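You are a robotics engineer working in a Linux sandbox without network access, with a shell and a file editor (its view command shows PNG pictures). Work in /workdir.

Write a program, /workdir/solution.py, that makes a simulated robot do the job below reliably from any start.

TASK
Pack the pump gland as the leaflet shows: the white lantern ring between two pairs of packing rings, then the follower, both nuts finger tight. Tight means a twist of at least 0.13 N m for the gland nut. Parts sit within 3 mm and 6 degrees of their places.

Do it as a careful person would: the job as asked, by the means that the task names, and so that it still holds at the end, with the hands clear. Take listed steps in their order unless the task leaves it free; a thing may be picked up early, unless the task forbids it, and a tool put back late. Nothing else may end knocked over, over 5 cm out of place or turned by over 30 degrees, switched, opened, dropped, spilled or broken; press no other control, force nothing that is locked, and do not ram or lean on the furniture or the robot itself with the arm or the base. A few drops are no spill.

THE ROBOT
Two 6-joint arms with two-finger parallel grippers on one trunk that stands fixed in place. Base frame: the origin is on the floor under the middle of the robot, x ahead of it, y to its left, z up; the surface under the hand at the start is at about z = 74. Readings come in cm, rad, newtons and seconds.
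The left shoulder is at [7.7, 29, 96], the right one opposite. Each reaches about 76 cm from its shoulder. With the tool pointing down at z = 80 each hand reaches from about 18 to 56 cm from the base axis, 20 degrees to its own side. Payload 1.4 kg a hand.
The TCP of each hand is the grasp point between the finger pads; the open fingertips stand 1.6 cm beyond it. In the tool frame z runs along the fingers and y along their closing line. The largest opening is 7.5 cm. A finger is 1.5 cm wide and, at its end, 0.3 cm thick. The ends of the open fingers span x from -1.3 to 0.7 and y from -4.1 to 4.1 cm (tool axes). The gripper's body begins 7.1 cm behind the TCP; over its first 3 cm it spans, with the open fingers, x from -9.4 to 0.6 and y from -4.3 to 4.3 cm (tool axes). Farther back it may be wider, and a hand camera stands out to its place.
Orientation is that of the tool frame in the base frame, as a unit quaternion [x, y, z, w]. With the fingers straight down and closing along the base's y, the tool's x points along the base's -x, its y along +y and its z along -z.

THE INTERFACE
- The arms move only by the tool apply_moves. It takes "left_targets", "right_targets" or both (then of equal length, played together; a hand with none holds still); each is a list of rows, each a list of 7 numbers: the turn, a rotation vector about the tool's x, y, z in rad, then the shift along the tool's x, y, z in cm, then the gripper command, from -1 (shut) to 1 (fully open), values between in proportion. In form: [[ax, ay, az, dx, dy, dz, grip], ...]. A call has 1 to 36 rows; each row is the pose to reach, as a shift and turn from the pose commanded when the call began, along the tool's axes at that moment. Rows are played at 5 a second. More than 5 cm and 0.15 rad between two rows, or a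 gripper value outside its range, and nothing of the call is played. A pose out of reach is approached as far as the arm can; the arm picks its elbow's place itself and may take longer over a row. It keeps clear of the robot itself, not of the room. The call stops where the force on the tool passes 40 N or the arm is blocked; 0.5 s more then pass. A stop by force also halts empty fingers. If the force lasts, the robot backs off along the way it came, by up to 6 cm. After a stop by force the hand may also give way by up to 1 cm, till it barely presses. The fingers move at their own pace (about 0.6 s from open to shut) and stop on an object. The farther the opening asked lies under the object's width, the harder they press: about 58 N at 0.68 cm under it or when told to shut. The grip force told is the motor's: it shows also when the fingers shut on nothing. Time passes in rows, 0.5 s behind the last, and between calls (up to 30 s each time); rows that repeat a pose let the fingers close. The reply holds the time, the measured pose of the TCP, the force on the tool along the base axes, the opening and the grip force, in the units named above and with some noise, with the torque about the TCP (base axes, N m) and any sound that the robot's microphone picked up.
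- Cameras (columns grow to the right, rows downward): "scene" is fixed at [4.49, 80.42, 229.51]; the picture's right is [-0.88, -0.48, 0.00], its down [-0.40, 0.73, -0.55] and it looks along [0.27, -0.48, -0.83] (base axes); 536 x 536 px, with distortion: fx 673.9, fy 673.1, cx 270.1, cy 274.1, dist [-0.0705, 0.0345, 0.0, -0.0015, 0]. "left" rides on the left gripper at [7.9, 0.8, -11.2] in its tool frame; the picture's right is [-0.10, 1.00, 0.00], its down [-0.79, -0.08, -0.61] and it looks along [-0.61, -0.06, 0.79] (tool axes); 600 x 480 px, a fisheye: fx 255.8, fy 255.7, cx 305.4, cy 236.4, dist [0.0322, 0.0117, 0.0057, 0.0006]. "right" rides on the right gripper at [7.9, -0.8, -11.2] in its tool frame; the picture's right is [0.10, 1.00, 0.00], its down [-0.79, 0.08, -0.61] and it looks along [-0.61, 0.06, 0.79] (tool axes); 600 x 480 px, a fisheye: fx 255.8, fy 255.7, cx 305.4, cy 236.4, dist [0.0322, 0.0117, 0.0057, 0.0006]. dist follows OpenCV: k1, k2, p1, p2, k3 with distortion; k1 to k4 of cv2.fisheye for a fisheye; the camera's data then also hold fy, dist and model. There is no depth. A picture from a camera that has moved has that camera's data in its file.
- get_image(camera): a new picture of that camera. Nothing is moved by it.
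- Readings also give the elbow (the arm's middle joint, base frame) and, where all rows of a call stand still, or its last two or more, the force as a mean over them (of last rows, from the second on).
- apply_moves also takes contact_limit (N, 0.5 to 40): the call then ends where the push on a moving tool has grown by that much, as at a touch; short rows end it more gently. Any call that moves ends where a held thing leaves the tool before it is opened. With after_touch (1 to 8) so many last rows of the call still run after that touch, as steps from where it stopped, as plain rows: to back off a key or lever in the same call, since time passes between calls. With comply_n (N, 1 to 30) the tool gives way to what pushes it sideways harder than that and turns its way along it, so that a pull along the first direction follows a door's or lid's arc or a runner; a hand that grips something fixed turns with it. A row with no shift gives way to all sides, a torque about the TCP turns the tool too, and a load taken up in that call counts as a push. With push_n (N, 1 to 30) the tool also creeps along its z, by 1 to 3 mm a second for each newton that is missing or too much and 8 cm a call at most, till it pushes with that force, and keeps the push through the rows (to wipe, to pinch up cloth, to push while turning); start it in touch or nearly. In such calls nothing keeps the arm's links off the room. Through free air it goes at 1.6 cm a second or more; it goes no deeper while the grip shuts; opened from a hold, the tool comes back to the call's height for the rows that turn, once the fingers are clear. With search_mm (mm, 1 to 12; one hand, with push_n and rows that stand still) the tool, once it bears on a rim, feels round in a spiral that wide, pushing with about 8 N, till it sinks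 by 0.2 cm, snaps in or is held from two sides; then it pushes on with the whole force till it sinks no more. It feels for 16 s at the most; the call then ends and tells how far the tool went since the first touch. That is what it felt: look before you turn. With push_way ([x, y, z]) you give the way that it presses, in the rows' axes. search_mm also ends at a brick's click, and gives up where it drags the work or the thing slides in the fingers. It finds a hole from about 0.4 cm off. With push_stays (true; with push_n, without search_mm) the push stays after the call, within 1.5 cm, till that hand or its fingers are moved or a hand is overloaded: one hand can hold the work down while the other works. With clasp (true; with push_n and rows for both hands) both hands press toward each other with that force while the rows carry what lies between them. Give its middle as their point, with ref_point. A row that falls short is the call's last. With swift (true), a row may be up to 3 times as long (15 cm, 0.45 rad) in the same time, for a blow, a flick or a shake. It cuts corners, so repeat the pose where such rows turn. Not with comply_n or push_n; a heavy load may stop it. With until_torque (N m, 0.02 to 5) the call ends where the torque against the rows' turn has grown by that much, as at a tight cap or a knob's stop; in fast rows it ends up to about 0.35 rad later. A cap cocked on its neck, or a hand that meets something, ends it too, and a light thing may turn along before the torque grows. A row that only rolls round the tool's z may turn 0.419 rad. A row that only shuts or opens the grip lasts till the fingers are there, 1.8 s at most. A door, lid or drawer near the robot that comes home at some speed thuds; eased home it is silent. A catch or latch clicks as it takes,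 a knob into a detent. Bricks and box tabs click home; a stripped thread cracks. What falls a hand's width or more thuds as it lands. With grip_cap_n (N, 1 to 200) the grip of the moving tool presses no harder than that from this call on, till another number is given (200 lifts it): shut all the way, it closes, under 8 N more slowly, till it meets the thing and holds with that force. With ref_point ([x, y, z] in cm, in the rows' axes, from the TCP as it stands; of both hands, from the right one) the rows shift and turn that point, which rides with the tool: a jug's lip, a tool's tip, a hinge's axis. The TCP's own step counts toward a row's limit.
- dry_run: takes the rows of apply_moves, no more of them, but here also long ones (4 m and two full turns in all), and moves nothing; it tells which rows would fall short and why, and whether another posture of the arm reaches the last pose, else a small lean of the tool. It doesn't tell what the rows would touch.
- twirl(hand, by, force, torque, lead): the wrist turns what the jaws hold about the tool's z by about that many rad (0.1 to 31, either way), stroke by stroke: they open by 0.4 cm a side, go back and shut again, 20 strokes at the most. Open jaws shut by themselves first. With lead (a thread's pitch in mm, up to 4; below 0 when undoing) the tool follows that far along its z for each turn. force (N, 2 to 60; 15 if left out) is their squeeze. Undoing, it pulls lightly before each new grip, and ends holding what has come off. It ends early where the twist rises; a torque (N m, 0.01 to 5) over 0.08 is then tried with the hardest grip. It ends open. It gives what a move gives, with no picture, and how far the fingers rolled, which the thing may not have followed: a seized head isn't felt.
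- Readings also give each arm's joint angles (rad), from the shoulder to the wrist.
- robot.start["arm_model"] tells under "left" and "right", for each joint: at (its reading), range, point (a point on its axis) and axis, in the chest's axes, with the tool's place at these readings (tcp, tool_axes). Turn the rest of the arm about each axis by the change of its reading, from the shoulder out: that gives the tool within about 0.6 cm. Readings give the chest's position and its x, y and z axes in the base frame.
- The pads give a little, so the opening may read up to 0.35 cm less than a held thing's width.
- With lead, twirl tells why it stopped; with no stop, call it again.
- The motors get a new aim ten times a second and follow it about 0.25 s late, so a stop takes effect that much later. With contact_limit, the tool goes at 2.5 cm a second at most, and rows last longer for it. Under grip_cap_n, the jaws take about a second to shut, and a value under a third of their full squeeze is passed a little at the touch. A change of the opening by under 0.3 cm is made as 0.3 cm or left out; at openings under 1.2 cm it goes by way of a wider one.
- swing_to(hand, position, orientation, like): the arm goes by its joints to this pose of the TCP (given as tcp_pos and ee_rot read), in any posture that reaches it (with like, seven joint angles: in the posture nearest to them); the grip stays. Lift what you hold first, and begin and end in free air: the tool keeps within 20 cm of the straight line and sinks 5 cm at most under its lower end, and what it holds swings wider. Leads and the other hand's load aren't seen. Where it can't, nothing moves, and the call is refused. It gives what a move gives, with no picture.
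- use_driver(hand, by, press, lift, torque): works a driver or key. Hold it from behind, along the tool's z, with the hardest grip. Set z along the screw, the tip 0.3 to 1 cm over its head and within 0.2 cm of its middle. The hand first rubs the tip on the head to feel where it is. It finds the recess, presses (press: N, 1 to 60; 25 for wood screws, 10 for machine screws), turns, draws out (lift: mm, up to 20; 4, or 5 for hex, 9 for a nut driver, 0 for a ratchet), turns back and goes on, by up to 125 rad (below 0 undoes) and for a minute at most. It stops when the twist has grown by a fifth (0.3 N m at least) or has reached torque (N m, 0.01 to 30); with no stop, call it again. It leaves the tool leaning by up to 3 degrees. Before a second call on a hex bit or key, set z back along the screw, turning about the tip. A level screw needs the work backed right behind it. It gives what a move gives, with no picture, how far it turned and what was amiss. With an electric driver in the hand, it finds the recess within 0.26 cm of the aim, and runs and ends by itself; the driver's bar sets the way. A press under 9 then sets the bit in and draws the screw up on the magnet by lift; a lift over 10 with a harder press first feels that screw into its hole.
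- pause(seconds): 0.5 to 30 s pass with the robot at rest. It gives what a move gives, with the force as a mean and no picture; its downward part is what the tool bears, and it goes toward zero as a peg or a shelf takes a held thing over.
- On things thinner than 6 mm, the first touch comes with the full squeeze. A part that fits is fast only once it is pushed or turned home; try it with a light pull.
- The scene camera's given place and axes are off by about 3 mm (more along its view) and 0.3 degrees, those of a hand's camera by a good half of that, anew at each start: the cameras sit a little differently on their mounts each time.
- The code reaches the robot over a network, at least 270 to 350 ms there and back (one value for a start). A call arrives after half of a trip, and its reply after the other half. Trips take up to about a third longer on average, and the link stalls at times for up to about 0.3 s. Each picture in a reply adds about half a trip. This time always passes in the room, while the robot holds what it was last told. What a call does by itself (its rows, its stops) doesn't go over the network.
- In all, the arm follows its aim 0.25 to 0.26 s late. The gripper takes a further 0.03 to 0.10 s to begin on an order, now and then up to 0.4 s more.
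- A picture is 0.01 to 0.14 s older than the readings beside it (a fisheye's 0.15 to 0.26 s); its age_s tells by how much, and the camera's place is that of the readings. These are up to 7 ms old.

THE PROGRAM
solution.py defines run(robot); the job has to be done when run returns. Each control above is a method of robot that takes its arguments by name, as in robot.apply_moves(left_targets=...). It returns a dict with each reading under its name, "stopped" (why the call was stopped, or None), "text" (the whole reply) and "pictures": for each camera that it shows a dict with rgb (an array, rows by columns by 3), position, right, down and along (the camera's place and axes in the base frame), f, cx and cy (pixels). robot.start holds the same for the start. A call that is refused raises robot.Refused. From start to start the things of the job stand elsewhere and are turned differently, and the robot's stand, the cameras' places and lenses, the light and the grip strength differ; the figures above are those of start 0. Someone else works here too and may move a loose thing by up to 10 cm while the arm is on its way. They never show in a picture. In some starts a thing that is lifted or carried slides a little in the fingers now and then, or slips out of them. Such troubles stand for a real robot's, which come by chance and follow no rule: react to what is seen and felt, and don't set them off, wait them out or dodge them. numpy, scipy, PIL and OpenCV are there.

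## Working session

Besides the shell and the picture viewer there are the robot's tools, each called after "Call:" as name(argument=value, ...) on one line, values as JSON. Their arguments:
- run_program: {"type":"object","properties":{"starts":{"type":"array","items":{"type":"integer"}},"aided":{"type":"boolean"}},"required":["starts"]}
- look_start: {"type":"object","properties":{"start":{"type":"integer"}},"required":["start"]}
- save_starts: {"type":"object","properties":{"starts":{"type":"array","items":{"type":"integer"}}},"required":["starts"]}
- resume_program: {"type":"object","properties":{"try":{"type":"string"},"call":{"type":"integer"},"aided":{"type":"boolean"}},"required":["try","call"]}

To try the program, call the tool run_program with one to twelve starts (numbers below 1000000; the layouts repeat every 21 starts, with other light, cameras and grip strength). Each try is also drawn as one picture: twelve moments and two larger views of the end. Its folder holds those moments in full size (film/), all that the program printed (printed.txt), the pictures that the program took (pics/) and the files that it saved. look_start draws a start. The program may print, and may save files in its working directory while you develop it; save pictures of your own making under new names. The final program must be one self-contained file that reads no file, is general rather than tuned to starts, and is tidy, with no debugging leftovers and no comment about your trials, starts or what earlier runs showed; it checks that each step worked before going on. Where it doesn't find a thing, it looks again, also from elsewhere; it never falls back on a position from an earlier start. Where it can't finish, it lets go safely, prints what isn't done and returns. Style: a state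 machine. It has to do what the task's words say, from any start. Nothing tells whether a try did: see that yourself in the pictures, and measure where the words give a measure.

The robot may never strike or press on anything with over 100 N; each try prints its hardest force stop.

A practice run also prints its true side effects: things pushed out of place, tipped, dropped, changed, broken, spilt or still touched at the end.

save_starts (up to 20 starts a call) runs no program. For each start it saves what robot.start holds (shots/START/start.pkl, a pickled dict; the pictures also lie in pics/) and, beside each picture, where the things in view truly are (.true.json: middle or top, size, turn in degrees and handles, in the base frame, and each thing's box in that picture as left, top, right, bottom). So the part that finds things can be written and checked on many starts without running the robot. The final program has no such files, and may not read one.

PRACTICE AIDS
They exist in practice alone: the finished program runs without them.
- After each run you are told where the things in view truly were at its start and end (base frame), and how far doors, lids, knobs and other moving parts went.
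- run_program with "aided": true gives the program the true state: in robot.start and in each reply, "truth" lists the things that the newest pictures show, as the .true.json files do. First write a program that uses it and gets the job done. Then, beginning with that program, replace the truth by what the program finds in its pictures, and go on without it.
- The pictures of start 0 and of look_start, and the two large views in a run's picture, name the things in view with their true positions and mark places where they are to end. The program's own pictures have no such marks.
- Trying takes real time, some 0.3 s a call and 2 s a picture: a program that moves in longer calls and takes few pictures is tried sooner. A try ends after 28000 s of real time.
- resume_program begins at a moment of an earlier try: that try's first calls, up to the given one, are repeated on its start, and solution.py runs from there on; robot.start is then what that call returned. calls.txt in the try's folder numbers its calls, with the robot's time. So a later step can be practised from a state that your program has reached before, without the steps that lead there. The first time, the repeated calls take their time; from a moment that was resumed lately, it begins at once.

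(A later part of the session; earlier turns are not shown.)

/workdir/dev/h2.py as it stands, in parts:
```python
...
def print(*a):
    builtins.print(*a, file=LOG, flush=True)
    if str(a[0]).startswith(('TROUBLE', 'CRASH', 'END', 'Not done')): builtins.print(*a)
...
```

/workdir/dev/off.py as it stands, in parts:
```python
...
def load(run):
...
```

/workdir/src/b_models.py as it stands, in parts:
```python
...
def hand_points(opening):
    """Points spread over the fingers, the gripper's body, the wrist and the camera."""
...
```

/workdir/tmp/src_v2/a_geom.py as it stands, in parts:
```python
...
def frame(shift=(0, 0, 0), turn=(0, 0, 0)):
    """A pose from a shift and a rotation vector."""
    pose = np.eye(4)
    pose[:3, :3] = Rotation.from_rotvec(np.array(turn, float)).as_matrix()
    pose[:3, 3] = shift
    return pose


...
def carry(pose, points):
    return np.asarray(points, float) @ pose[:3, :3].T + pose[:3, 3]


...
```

Call:
run_program(starts=[3,28,40,54], aided=true)

```text
start 3: the program ran to its end; ended at 654 s after 280 calls; force stops 0; side effects: none; picture: runs/034_start3/film.png
truly, at the start (base frame, cm): packing ring middle [46.0, 3.8, 74.5], turned -67.0 degrees; packing ring middle [43.2, 19.6, 74.5], turned -119.0 degrees; lantern ring middle [56.3, 10.5, 74.7], turned -79.0 degrees; packing ring middle [63.5, 1.7, 74.5], turned -88.0 degrees; packing ring middle [55.8, 20.0, 74.5], turned -61.0 degrees; gland follower middle [64.2, -34.6, 75.3], turned -83.0 degrees; gland nut middle [48.5, -20.6, 74.5], turned -125.0 degrees; gland nut middle [41.2, -35.9, 74.5], turned -62.0 degrees
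truly, at the end (base frame, cm): packing ring middle [46.0, 3.8, 74.5], turned -67.0 degrees; packing ring middle [43.2, 19.6, 74.5], turned -119.0 degrees; lantern ring middle [56.3, 10.5, 74.7], turned -79.0 degrees; packing ring middle [63.5, 1.7, 74.5], turned -88.0 degrees; packing ring middle [55.8, 20.0, 74.5], turned -61.0 degrees; gland follower middle [36.2, -8.5, 75.3], turned 131.0 degrees; gland nut middle [48.5, -20.6, 74.5], turned -125.0 degrees; gland nut middle [41.2, -35.9, 74.5], turned -62.0 degrees; leaflet middle [79.5, -19.1, 87.3], turned -91.0 degrees
END tip dev  [([36.7, -25.9, 75.3], -65.0, 180)] [True]
END tip back [([35.3, -6.9, 75.3], -47.0, 0)] [False]
END tip dev  [([36.6, -21.0, 76.4], -40.0, 76)] []
END lay [([40.8, -16.6, 76.4], -37.0, 75)]
END lay [([37.6, -19.9, 75.3], -25.0, 0)]
END tip dev  [([39.7, -18.9, 75.3], -96.0, 180)] [True]
END tip back [([36.4, -8.6, 75.3], 133.0, 0)] [False]
END tip dev  [([39.3, -44.5, 75.3], -85.0, 180)] [True]
END tip back [([34.8, -6.5, 75.3], -49.0, 0)] [False]
TROUBLE tip_over 5 251 the right arm was stopped: stopped in row 25 (right hand): the held thing left the tool; the commanded pose is now the measured one
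END tip back [([36.2, -8.5, 75.3], 131.0, 0)] [False]
END done 5 t 653.8 pump (array([53.98, -9.63]), np.float64(-0.0))

start 28: the program ran to its end; ended at 1065 s after 561 calls; force stops 0; side effects: none; picture: runs/034_start28/film.png
truly, at the start (base frame, cm): packing ring middle [41.9, 3.4, 74.5], turned -54.0 degrees; packing ring middle [44.7, 20.3, 74.5], turned -107.0 degrees; lantern ring middle [52.1, 2.0, 74.7], turned -76.0 degrees; packing ring middle [59.7, 11.2, 74.5], turned -111.0 degrees; packing ring middle [59.7, 27.6, 74.5], turned -115.0 degrees; gland follower middle [55.7, -33.2, 75.3], turned -103.0 degrees; gland nut middle [41.6, -31.0, 74.5], turned -95.0 degrees; gland nut middle [34.8, -34.7, 74.5], turned -95.0 degrees
truly, at the end (base frame, cm): packing ring middle [41.9, 3.4, 74.5], turned -54.0 degrees; packing ring middle [44.7, 20.3, 74.5], turned -107.0 degrees; lantern ring middle [52.1, 2.0, 74.7], turned -76.0 degrees; packing ring middle [59.7, 11.2, 74.5], turned -111.0 degrees; packing ring middle [59.7, 27.6, 74.5], turned -115.0 degrees; gland follower middle [33.6, -8.8, 75.3], turned 127.0 degrees; gland nut middle [41.6, -31.0, 74.5], turned -95.0 degrees; gland nut middle [34.8, -34.7, 74.5], turned -95.0 degrees; leaflet middle [79.2, 1.3, 87.3], turned -88.0 degrees
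END tip dev  [([45.0, -39.4, 75.3], -139.0, 180)] [True]
END tip back [([34.6, -6.6, 75.3], 150.0, 0)] []
TROUBLE tip_over 5 73 the right arm was stopped: stopped in row 25 (right hand): the held thing left the tool; the commanded pose is now the measured one
END tip dev  [([36.1, -19.5, 75.3], -37.0, 180)] [True]
END tip back [([35.0, -6.6, 75.3], -48.0, 0)] []
END tip dev  [([25.7, -10.8, 75.3], 24.0, 180)] [True]
END tip back [([32.4, -6.3, 75.3], -146.0, 0)] [False]
TROUBLE descend 5 246 the fingers don't get round the follower
TROUBLE descend 5 279 the fingers don't get round the follower
TROUBLE descend 5 327 the fingers don't get round the follower
TROUBLE descend 5 375 the fingers don't get round the follower
TROUBLE descend 5 391 the follower isn't where it should be
TROUBLE descend 5 439 the fingers don't get round the follower
TROUBLE descend 5 487 the fingers don't get round the follower
END tip dev  [([47.0, -43.4, 75.3], -124.0, 180)] [True]
END tip back [([33.6, -8.8, 75.3], 127.0, 0)] []
END done 5 t 1064.4 pump (array([54.42, -9.9 ]), np.float64(-0.5))

start 40: the program ran to its end; ended at 462 s after 215 calls; force stops 0; side effects: none; picture: runs/034_start40/film.png
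truly, at the start (base frame, cm): packing ring middle [51.1, -0.7, 74.5], turned -86.0 degrees; packing ring middle [39.2, 0.9, 74.5], turned -124.0 degrees; lantern ring middle [45.6, -7.5, 74.7], turned -103.0 degrees; packing ring middle [62.6, 1.3, 74.5], turned -102.0 degrees; packing ring middle [44.4, 9.9, 74.5], turned -113.0 degrees; gland follower middle [58.9, -41.3, 75.3], turned -81.0 degrees; gland nut middle [55.9, -30.5, 74.5], turned -117.0 degrees; gland nut middle [41.6, -37.2, 74.5], turned -86.0 degrees
truly, at the end (base frame, cm): packing ring middle [51.1, -0.7, 74.5], turned -86.0 degrees; packing ring middle [39.2, 0.9, 74.5], turned -124.0 degrees; lantern ring middle [45.6, -7.5, 74.7], turned -103.0 degrees; packing ring middle [62.6, 1.3, 74.5], turned -102.0 degrees; packing ring middle [44.4, 9.9, 74.5], turned -113.0 degrees; gland follower middle [36.1, -17.3, 75.3], turned 114.0 degrees; gland nut middle [55.9, -30.5, 74.5], turned -117.0 degrees; gland nut middle [41.6, -37.2, 74.5], turned -86.0 degrees; leaflet middle [80.2, -17.0, 87.3], turned -84.0 degrees
END tip dev  [([44.9, -47.1, 75.3], 55.0, 180)] [True]
END tip back [([36.3, -17.0, 75.3], -61.0, 0)] [False]
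END tip dev  [([45.2, -46.1, 75.3], 82.0, 180)] [True]
TROUBLE tip_over 5 93 the right arm was stopped: stopped in row 6 (right hand): the held thing left the tool; the commanded pose is now the measured one
END tip back [([36.7, -18.1, 75.3], 122.0, 0)] [False]
END tip dev  [([34.9, -21.6, 75.3], 134.0, 180)] [True]
END tip back [([36.2, -17.9, 75.3], 120.0, 0)] [False]
END tip dev  [([34.6, -23.4, 75.3], 134.0, 180)] [True]
END tip back [([36.1, -17.3, 75.3], 114.0, 0)] [False]
END done 5 t 461.6 pump (array([ 54.36, -19.89]), np.float64(0.6))

start 54: the program ran to its end; ended at 531 s after 236 calls; force stops 0; side effects: none; picture: runs/034_start54/film.png
truly, at the start (base frame, cm): packing ring middle [43.1, 12.0, 74.5], turned -118.0 degrees; packing ring middle [52.9, 16.7, 74.5], turned -80.0 degrees; lantern ring middle [56.0, 7.8, 74.7], turned -57.0 degrees; packing ring middle [63.1, 7.4, 74.5], turned -80.0 degrees; packing ring middle [55.0, 24.3, 74.5], turned -96.0 degrees; gland follower middle [64.1, -35.4, 75.3], turned -89.0 degrees; gland nut middle [51.1, -26.6, 74.5], turned -96.0 degrees; gland nut middle [49.1, -39.8, 74.5], turned -72.0 degrees
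truly, at the end (base frame, cm): packing ring middle [43.1, 12.0, 74.5], turned -118.0 degrees; packing ring middle [52.9, 16.7, 74.5], turned -80.0 degrees; lantern ring middle [56.0, 7.8, 74.7], turned -57.0 degrees; packing ring middle [63.1, 7.4, 74.5], turned -80.0 degrees; packing ring middle [55.0, 24.3, 74.5], turned -96.0 degrees; gland follower middle [34.6, -9.4, 75.3], turned -45.0 degrees; gland nut middle [51.1, -26.6, 74.5], turned -96.0 degrees; gland nut middle [49.1, -39.8, 74.5], turned -72.0 degrees; leaflet middle [78.3, -0.4, 87.3], turned -92.0 degrees
END tip dev  [([48.0, -49.0, 75.3], 93.0, 180)] [True]
END tip back [([36.5, -6.8, 75.3], 128.0, 0)] [False]
TROUBLE descend 5 64 the follower isn't where it should be
END tip dev  [([30.6, -13.9, 75.3], -137.0, 180)] [True]
END tip back [([33.5, -6.9, 75.3], 43.0, 0)] [False]
END tip dev  [([32.0, -9.3, 75.3], -135.0, 180)] [True]
END tip back [([34.5, -4.7, 75.3], 25.0, 0)] [False]
END tip dev  [([37.7, -38.9, 75.3], 19.0, 180)] [True]
END tip back [([34.6, -9.4, 75.3], -45.0, 0)] [False]
END done 5 t 530.5 pump (array([54.14, -9.5 ]), np.float64(-0.0))
```

```bash
cd /workdir && grep "^== descend" runs/034_start28/dev.txt | sed -n 7,16p | cut -c1-140; sed -n '/== descend done 5 call 2[01]/,/TROUBLE/p' runs/034_start28/dev.txt | grep -v "   #" | sed 's/ off \[[^]]*\]//; s/tilt \[.*inhand/inhand/; s/ lag.*//' | cut -c1-150 | head -34
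```

```text
== descend done 5 call 176 t 408 left follower cost 13.0 at [ 25.94 -10.41  73.97] head -156 lean 49 open 6.6 seat nan
== descend done 5 call 205 t 469 left follower cost 8.1 at [32.65 -6.03 74.2 ] head 18 lean 49 open 7.5 seat nan
== descend done 5 call 253 t 531 right follower cost 8.2 at [32.66 -5.74 74.23] head 17 lean 49 open 7.5 seat nan
== descend done 5 call 286 t 631 left follower cost 11.1 at [32.87 -6.27 73.87] head 19 lean 49 open 7.5 seat nan
== descend done 5 call 334 t 698 right follower cost 11.2 at [32.62 -5.76 74.19] head 17 lean 49 open 7.5 seat nan
== descend done 5 call 382 t 762 left follower cost 13.9 at [32.92 -6.22 73.9 ] head -131 lean 49 open 7.5 seat nan
== descend done 5 call 398 t 796 right follower cost 13.7 at [32.7  -5.77 74.19] head -7 lean 49 open 7.5 seat nan
== descend done 5 call 446 t 860 left follower cost 16.1 at [32.91 -6.24 73.87] head 19 lean 49 open 7.5 seat nan
== descend done 5 call 494 t 927 right follower cost 16.2 at [32.84 -5.86 73.98] head 48 lean 28 open 7.5 seat nan
== descend done 5 call 514 t 963 right follower cost 7.4 at [38.01 -9.82 74.14] head 5 lean 49 open 7.5 seat nan
== descend done 5 call 205 t 469 left follower cost 8.1 at [32.65 -6.03 74.2 ] head 18 lean 49 open 7.5 seat nan
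      want [-139, -77, 122, -239, -10, -243] miss [3, -9, 8, -3, 6, -4] trail [-7, -41, 20, -19, -16, -18]
      want [3, 158, 206, -367, 6, -4] miss [2, 114, 114, -231, 4, 1] trail [2, 2, -1, 12, -2, -2]
   @209 pump 0.73/298 jump [-0.03  0.18 -0.16] corner [-21.95   3.72  11.16]
      part 0.89/209 [-21.94   3.56   0.23] inhand [ 9.   -0.3   8.76] TRUE [32.4, -6.3, 75.3] -146.0 0
      want [7, 173, 119, -295, 3, 15] miss [7, 173, 108, -286, 3, 15] trail [0, 2, 0, 0, 0, 0]
   @212 pump 0.73/296 jump [ 0.03 -0.04  0.06] corner [-21.97   3.8   10.96]
      part 0.91/213 [-21.9    3.56   0.25] inhand [ 8.82 -0.4   8.64] TRUE [32.4, -6.3, 75.3] -146.0 0
      want [-8, 228, 0, -111, -41, 3] miss [-8, 226, 0, -111, -41, 3] trail [0, 0, -2, 0, -2, 0]
      want [-8, 226, 0, -112, -41, 3] miss [-8, 226, 0, -112, -41, 3] trail [0, 0, -2, 0, -2, 0]
      want [-8, 226, 0, -112, -41, 3] miss [-8, 226, 0, -112, -41, 3] trail [0, 0, -2, 0, 0, 0]
   @219 pump 0.72/296 jump [ 0.05 -0.04  0.04] corner [-21.93   3.78  10.91]
      part 0.90/213 [-21.86   3.54   0.24] inhand [ 8.78 -0.4   8.62] TRUE [32.4, -6.3, 75.3] -146.0 0
      want [-8, 227, 0, -111, -41, 3] miss [-8, 227, 2, -111, -41, 3] trail [0, 1, 0, 0, 0, 0]
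      want [-8, 228, 0, -108, -41, 3] miss [-8, 228, 0, -108, -41, 3] trail [0, 1, 0, 0, 0, 0]
      want [-8, 228, 0, -108, -41, 3] miss [-8, 228, 0, -108, -41, 3] trail [0, 1, 0, 0, 0, 0]
   @226 pump 0.70/294 jump [-0.05  0.06 -0.07] corner [-21.96   3.79  10.89]
      part 0.90/213 [-21.88   3.57   0.24] inhand [ 8.76 -0.41  8.62] TRUE [32.4, -6.3, 75.3] -146.0 0
      want [-8, 227, 0, -110, -41, 2] miss [-8, 227, 0, -110, -41, 2] trail [0, 1, 0, 0, 0, 0]
      want [-8, 227, 0, -110, -41, 2] miss [-8, 227, 0, -110, -41, 2] trail [0, 1, 0, 0, 0, 0]
      want [-8, 227, 0, -110, -41, 2] miss [-8, 226, 0, -110, -41, 2] trail [0, 0, 0, 0, 0, 0]
   @233 pump 0.74/293 jump [ 0.01 -0.02  0.03] corner [-21.95   3.77  10.88]
      part 0.92/213 [-21.88   3.54   0.26] inhand [ 8.73 -0.4   8.6 ] TRUE [32.4, -6.3, 75.3] -146.0 0
      want [-8, 226, 0, -110, -41, 3] miss [-8, 226, 0, -110, -41, 3] trail [0, 0, 0, 0, 0, 0]
      want [-8, 226, 0, -110, -41, 3] miss [-8, 226, 0, -110, -41, 3] trail [0, 2, 0, 0, 0, 0]
      want [-8, 226, 0, -110, -41, 3] miss [-8, 226, 0, -110, -41, 3] trail [0, 2, 0, 0, 0, 0]
   @240 pump 0.74/293 jump [-0.02  0.01 -0.02] corner [-21.97   3.79  10.86]
      part 0.88/213 [-21.89   3.58   0.25] inhand [ 8.72 -0.4   8.6 ] TRUE [32.4, -6.3, 75.3] -146.0 0
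      want [-8, 226, 0, -110, -40, 2] miss [-8, 226, 0, -109, -40, 2] trail [0, 2, 0, 1, 0, 0]
      want [-8, 226, 0, -109, -40, 2] miss [-8, 226, 0, -109, -40, 2] trail [0, 2, 0, 1, 0, 0]
      want [-8, 226, 0, -109, -40, 2] miss [-8, 226, 0, -109, -40, 2] trail [0, 2, 0, 1, 0, 0]
TROUBLE descend 5 246 the fingers don't get round the follower
```

```bash
cd /workdir && cat > /tmp/t6.py <<'EOF'
exec(open('/workdir/dev/off.py').read())
import collections
def rows(run):
    for n,name,kw,rep in pickle.load(open(f'{run}/log.pkl','rb')):
        if name!='apply_moves': continue
        h='left' if 'left_targets' in kw else 'right'
        tool=frame(rep[h+'_tcp_pos'],Rotation.from_quat(rep[h+'_ee_rot']).as_rotvec())
        yield n,h,tool,rep
seen=set()
for n,h,tool,rep in rows('runs/034_start28'):
    if 'reach' in rep['text'] and n//40 not in seen:
        seen.add(n//40); P=carry(tool,hand_points(7.5))
        print(n,h,tool[:3,3].round(0),'min x',P[P[:,0].argmin()].round(0),'min r %.1f'%np.hypot(*P[:,:2].T).min(),'elbow',rep[h+'_elbow'],[l for l in rep['text'].split('\n') if 'reach' in l][0][:230] if len(seen)==1 else '')
ok=[]
for run in glob.glob('runs/02[456]_*')+glob.glob('runs/03[24]_*'):
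    for n,h,tool,rep in rows(run):
        if 'reach' not in rep['text'] and tool[2,3]<80:
            P=carry(tool,hand_points(7.5)); ok.append((np.hypot(*P[:,:2].T).min().round(1),run[5:],n,tool[:3,3].round(0).tolist(),P[P[:,0].argmin()].round(0).tolist()))
last=None
for o in sorted(ok)[:60]:
    if o[1]!=last: print(o)
    last=o[1]
EOF
python /tmp/t6.py | head -22
```

```text
150 left [32. -8. 85.] min x [  6. -18.  94.] min r 16.4 elbow [11.92, 5.4, 108.49] left hand out of reach, approached as far as the arm can: row 1 (row 1: the arm would meet the robot's body; short by 1.0 cm and 0.0 rad)
199 left [32. -7. 84.] min x [  7. -17.  95.] min r 18.2 elbow [12.81, 4.8, 106.79] 
207 left [32. -6. 87.] min x [ 12. -11. 106.] min r 15.3 elbow [13.1, 12.81, 116.49] 
241 left [32. -6. 87.] min x [ 12. -11. 105.] min r 15.4 elbow [13.18, 12.81, 116.48] 
288 left [32. -7. 87.] min x [ 12. -12. 105.] min r 16.0 elbow [13.41, 12.2, 116.0] 
322 left [32. -7. 84.] min x [ 12. -12. 103.] min r 16.1 elbow [13.71, 11.52, 115.29] 
360 right [31. -6. 86.] min x [ 11. -10. 105.] min r 14.3 elbow [7.51, -28.01, 122.4] 
400 right [31. -5. 87.] min x [ 10.  -4. 105.] min r 10.4 elbow [8.88, -25.0, 122.11] 
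448 left [31. -6. 87.] min x [ 12. -12. 106.] min r 15.6 elbow [13.21, 12.59, 116.32] 
482 left [32. -6. 87.] min x [ 12. -12. 106.] min r 15.7 elbow [13.21, 12.48, 116.27] 
(np.float64(12.5), '034_start54', 178, [33.0, -3.0, 78.0], [11.0, -8.0, 96.0])
(np.float64(12.7), '034_start28', 63, [33.0, -5.0, 77.0], [13.0, -3.0, 96.0])
(np.float64(12.8), '034_start54', 177, [33.0, -3.0, 78.0], [11.0, -8.0, 96.0])
(np.float64(12.9), '034_start28', 67, [34.0, -5.0, 77.0], [13.0, -3.0, 96.0])
(np.float64(12.9), '034_start54', 174, [33.0, -4.0, 79.0], [11.0, -8.0, 96.0])
(np.float64(13.0), '034_start28', 65, [33.0, -5.0, 77.0], [13.0, -3.0, 96.0])
(np.float64(13.0), '034_start54', 176, [33.0, -4.0, 78.0], [11.0, -8.0, 96.0])
(np.float64(13.8), '032_start54', 93, [34.0, -5.0, 78.0], [14.0, 2.0, 96.0])
(np.float64(15.0), '032_start3', 117, [35.0, -3.0, 76.0], [15.0, -0.0, 96.0])
(np.float64(15.0), '034_start3', 65, [34.0, -5.0, 77.0], [15.0, 2.0, 97.0])
(np.float64(15.1), '032_start3', 115, [35.0, -3.0, 76.0], [15.0, -0.0, 96.0])
(np.float64(15.1), '034_start3', 244, [33.0, -5.0, 77.0], [15.0, 2.0, 98.0])
```

```bash
cd /workdir && wc -l src/*.py && awk 'length>120 {print FILENAME": "FNR}' src/*.py && cat src/f_plan.py
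```

```text
  115 src/a_geom.py
  223 src/b_fit.py
  152 src/b_models.py
   66 src/c_kin.py
  217 src/d_hand.py
  105 src/e_see.py
  163 src/f_plan.py
  607 src/g_job.py
 1648 total


# ------------------------------------------------------------------ planning

TRAVEL_HEIGHT = 15.5                       # of the fingers over the bench, clear of the pump
LEANS = np.radians([20, 28, 35, 42, 49])
STROKE = np.radians(120)                   # one turn of the wrist at a nut
SWEEP_HEIGHT, SWEEP_OPENING = 3.4, 1.5      # over a follower that lies flat, into one that stands on its side
RELAY_COST = 8                             # of setting a part down to take it anew
LEAFLET_SLOPE = 0.33                       # how far the leaflet leans back for each cm of height

Plan = namedtuple("Plan", "cost hand part heading lean opening seat_heading")


def grip_pose(kind, foot, heading, lean):
    """The tool's pose that holds a part whose foot is at that point."""
    tool = hand_pose((0, 0, 0), heading, lean)
    return shifted(tool, foot + kind.grip_height * UP - 0.2 * level_way(heading) - carry(tool, CORNER))


def raised(pose):
    """The tool's pose, lifted to the travel height if it is lower."""
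    return shifted(pose, max(0, TABLE + TRAVEL_HEIGHT - carry(pose, CORNER)[2]) * UP)


def can_tip_over(kind, grip, lean):
    """Whether this is a follower that lies neck up, held so that the hand can stand it on one end."""
    return kind is UPSET_FOLLOWER and lean == LEANS[-1] and abs(np.cos(grip)) < 0.1


def bearing(hand, point):
    return heading_of(point - hand.shoulder)


def awkwardness(hand, point, heading, lean):
    return (wrap(heading - bearing(hand, point)) / 1.2) ** 2 + ((lean - 0.58) / 0.28) ** 2


def strain(hand, *poses):
    """The cost of a stretched or cramped arm in the worst of some poses; infinite out of reach."""
    chain, angles, worst = hand.chain, None, 0
    for pose in poses:
        angles, miss = chain.solve(pose, angles)
        bend = angles[ELBOW]
        if miss > 0.05 or bend > 2.6 or np.minimum(angles - chain.low, chain.high - angles).min() < 0.08:
            return np.inf
        worst = max(worst, 16 * max(0, 1.2 - bend, bend - 2.25) ** 2)
    return worst


class Bench:
    """What is known to stand on the bench, and the ways to pick things up among it."""

    def __init__(self):
        self.pump, self.parts, self.leaflet = None, [], np.zeros((0, 2))
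        self.fitted, self.failed = [], []

    def take_stock(self, view):
        """Enters the parts that a picture shows, and gives them."""
        screens = [(PUMP, self.pump)] + self.fitted
        self.leaflet = np.r_[self.leaflet, find_leaflet(view, screens)]
        found = find_parts(view, screens, self.parts)
        self.parts = found + [part for part in self.parts if not any(part.overlaps(new) for new in found)]
        return found

    def all_of(self, kind):
        return [part for part in self.parts if part.kind.name == kind.name]

    def forget(self, part):
        self.parts = [other for other in self.parts if other is not part]

    def gap(self, points, but=None):
        """How near some points come to anything on the bench but one part."""
        things = [(PUMP, self.pump)] + [(part.kind.shape, part.pose) for part in self.parts if part is not but]
        gaps = []
        for shape, pose in things:
            local = carry(inverse(pose), points)
            if np.linalg.norm(local[:, :2], axis=1).min() < 15:
                gaps += [prism.gap(local) for prism in shape]
        if len(self.leaflet):
            card = Prism(np.c_[self.leaflet, np.zeros(len(self.leaflet))], TABLE, TABLE + 27)
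            gaps.append(card.gap(points - (points[:, 2:] - TABLE) * (LEAFLET_SLOPE, 0, 0)))
        return min(gaps, default=np.inf)

    def pick_cost(self, hand, part, heading, lean):
        """The cost of taking a part this way, and the fingers' opening for it."""
        tool = grip_pose(part.kind, part.pose[:3, 3], heading, lean)
        cost = strain(hand, tool, shifted(tool, 3 * UP))
        if cost == np.inf:
            return cost, None
        cost += min(2, 0.4 * strain(hand, raised(tool)))
        gaps = [self.gap(carry(tool, hand_points(opening)), part) for opening in part.kind.openings]
        return min((cost + tight + 6 * max(0, 1.2 - gap) ** 2 if gap > 0.1 else np.inf, opening)
                   for tight, (gap, opening) in enumerate(zip(gaps, part.kind.openings)))

    def seat_cost(self, hand, kind, seat, grip, lean):
        """The cost of the best way to hold a part over its seat, and the hand's heading: None for a relay."""
        foot = seat[:3, 3]
        if kind is UPSET_FOLLOWER:
            return 0 if can_tip_over(kind, grip, lean) else RELAY_COST, None
        if kind is GLAND_FOLLOWER and lean == LEANS[-1]:
            return RELAY_COST, None
        if kind is GLAND_FOLLOWER:
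            ways = [[yaw_of(seat) + grip - turn_in_grip(kind, grip) + half] for half in (0, np.pi)]
        elif kind is GLAND_NUT:
            ways = [bearing(hand, foot) + np.array([0.5, -0.5]) * STROKE - aside for aside in (0, 0.1, 0.2)]
        else:
            ways = [[bearing(hand, foot) + aside] for aside in (0, -0.3, 0.3)]

        def cost_of(way):
            poses = [grip_pose(kind, foot + rise * UP, heading, lean) for heading in way for rise in (0, 1)]
            return np.mean([awkwardness(hand, foot, heading, lean) for heading in way]) + strain(hand, *poses)

        cost, heading = min((cost_of(way), way[0]) for way in ways)
        return (cost, heading) if cost < RELAY_COST else (RELAY_COST, None)

    def letdowns(self, hand, part, heading, lean):
        """A cost for each failed try that was much like this one."""
        return sum((1 + (plan.lean == lean) + (abs(wrap(plan.heading - heading)) < 0.3))
                   for plan in self.failed if plan.hand is hand and plan.part.distance(part) < 2)

    def free_spots(self):
        """Places on the bench, those first that both hands reach best."""
        handy, spots = self.pump[:3, 3] - (16, 0, 0), BENCH[::10, 75:175:10].reshape(-1, 3)
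        return sorted(spots, key=lambda spot: np.linalg.norm((spot - handy) * (2, 1, 0)))

    def sweep(self, hand, lumps):
        """The ends of the roomiest stroke of the fingertips across one of the lumps, or None."""
        best, most_room = None, 0.5
        for (middle, across), side, aside, lean in product(lumps, (-1, 1), (0, -0.7, 0.7), LEANS[::2]):
            way, tool = side * level_way(across), hand_pose((0, 0, 0), bearing(hand, middle) + aside, lean)
            ends = [shifted(tool, middle + far * way + SWEEP_HEIGHT * UP - carry(tool, CORNER)) for far in (-4, 4)]
            room = min(2, *[self.gap(carry(end, hand_points(SWEEP_OPENING))) for end in ends])
            room *= np.interp(self.gap(middle[None] + 5 * way), (0, 4), (0.5, 1))
            if room > most_room and strain(hand, *ends) < 8:
                best, most_room = ends, room
        return best

    def plan(self, hands, parts, seat):
        """The cheapest way to bring one of the parts to its seat, or None. The first hand is preferred."""
        options = []
        for hand, part, lean in product(hands, parts, LEANS):
            foot = part.pose[:3, 3]
            far = np.linalg.norm(foot - hand.shoulder) / 8 + 0.3 * (hand is not hands[0])
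            for grip, cost in part.kind.grips.items():
                heading = wrap(yaw_of(part.pose) + np.radians(grip))
                if abs(wrap(heading - bearing(hand, foot))) < 1.9:
                    cost += far + awkwardness(hand, foot, heading, lean) + self.letdowns(hand, part, heading, lean)
                    options.append((cost, hand, part, grip, heading, lean))
        best, seat_costs = None, {}
        for cost, hand, part, grip, heading, lean in sorted(options, key=lambda option: option[0]):
            limit = best.cost if best else np.inf
            if cost >= limit:
                break
            key = hand, lean, part.kind, grip if part.kind in (GLAND_FOLLOWER, UPSET_FOLLOWER) else None
            if key not in seat_costs:
                seat_costs[key] = self.seat_cost(hand, part.kind, seat, np.radians(grip), lean)
            seat_cost, seat_heading = seat_costs[key]
            if cost + seat_cost < limit:
                pick_cost, opening = self.pick_cost(hand, part, heading, lean)
                if cost + seat_cost + pick_cost < limit:
                    best = Plan(cost + seat_cost + pick_cost, hand, part, heading, lean, opening, seat_heading)
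        return best
```

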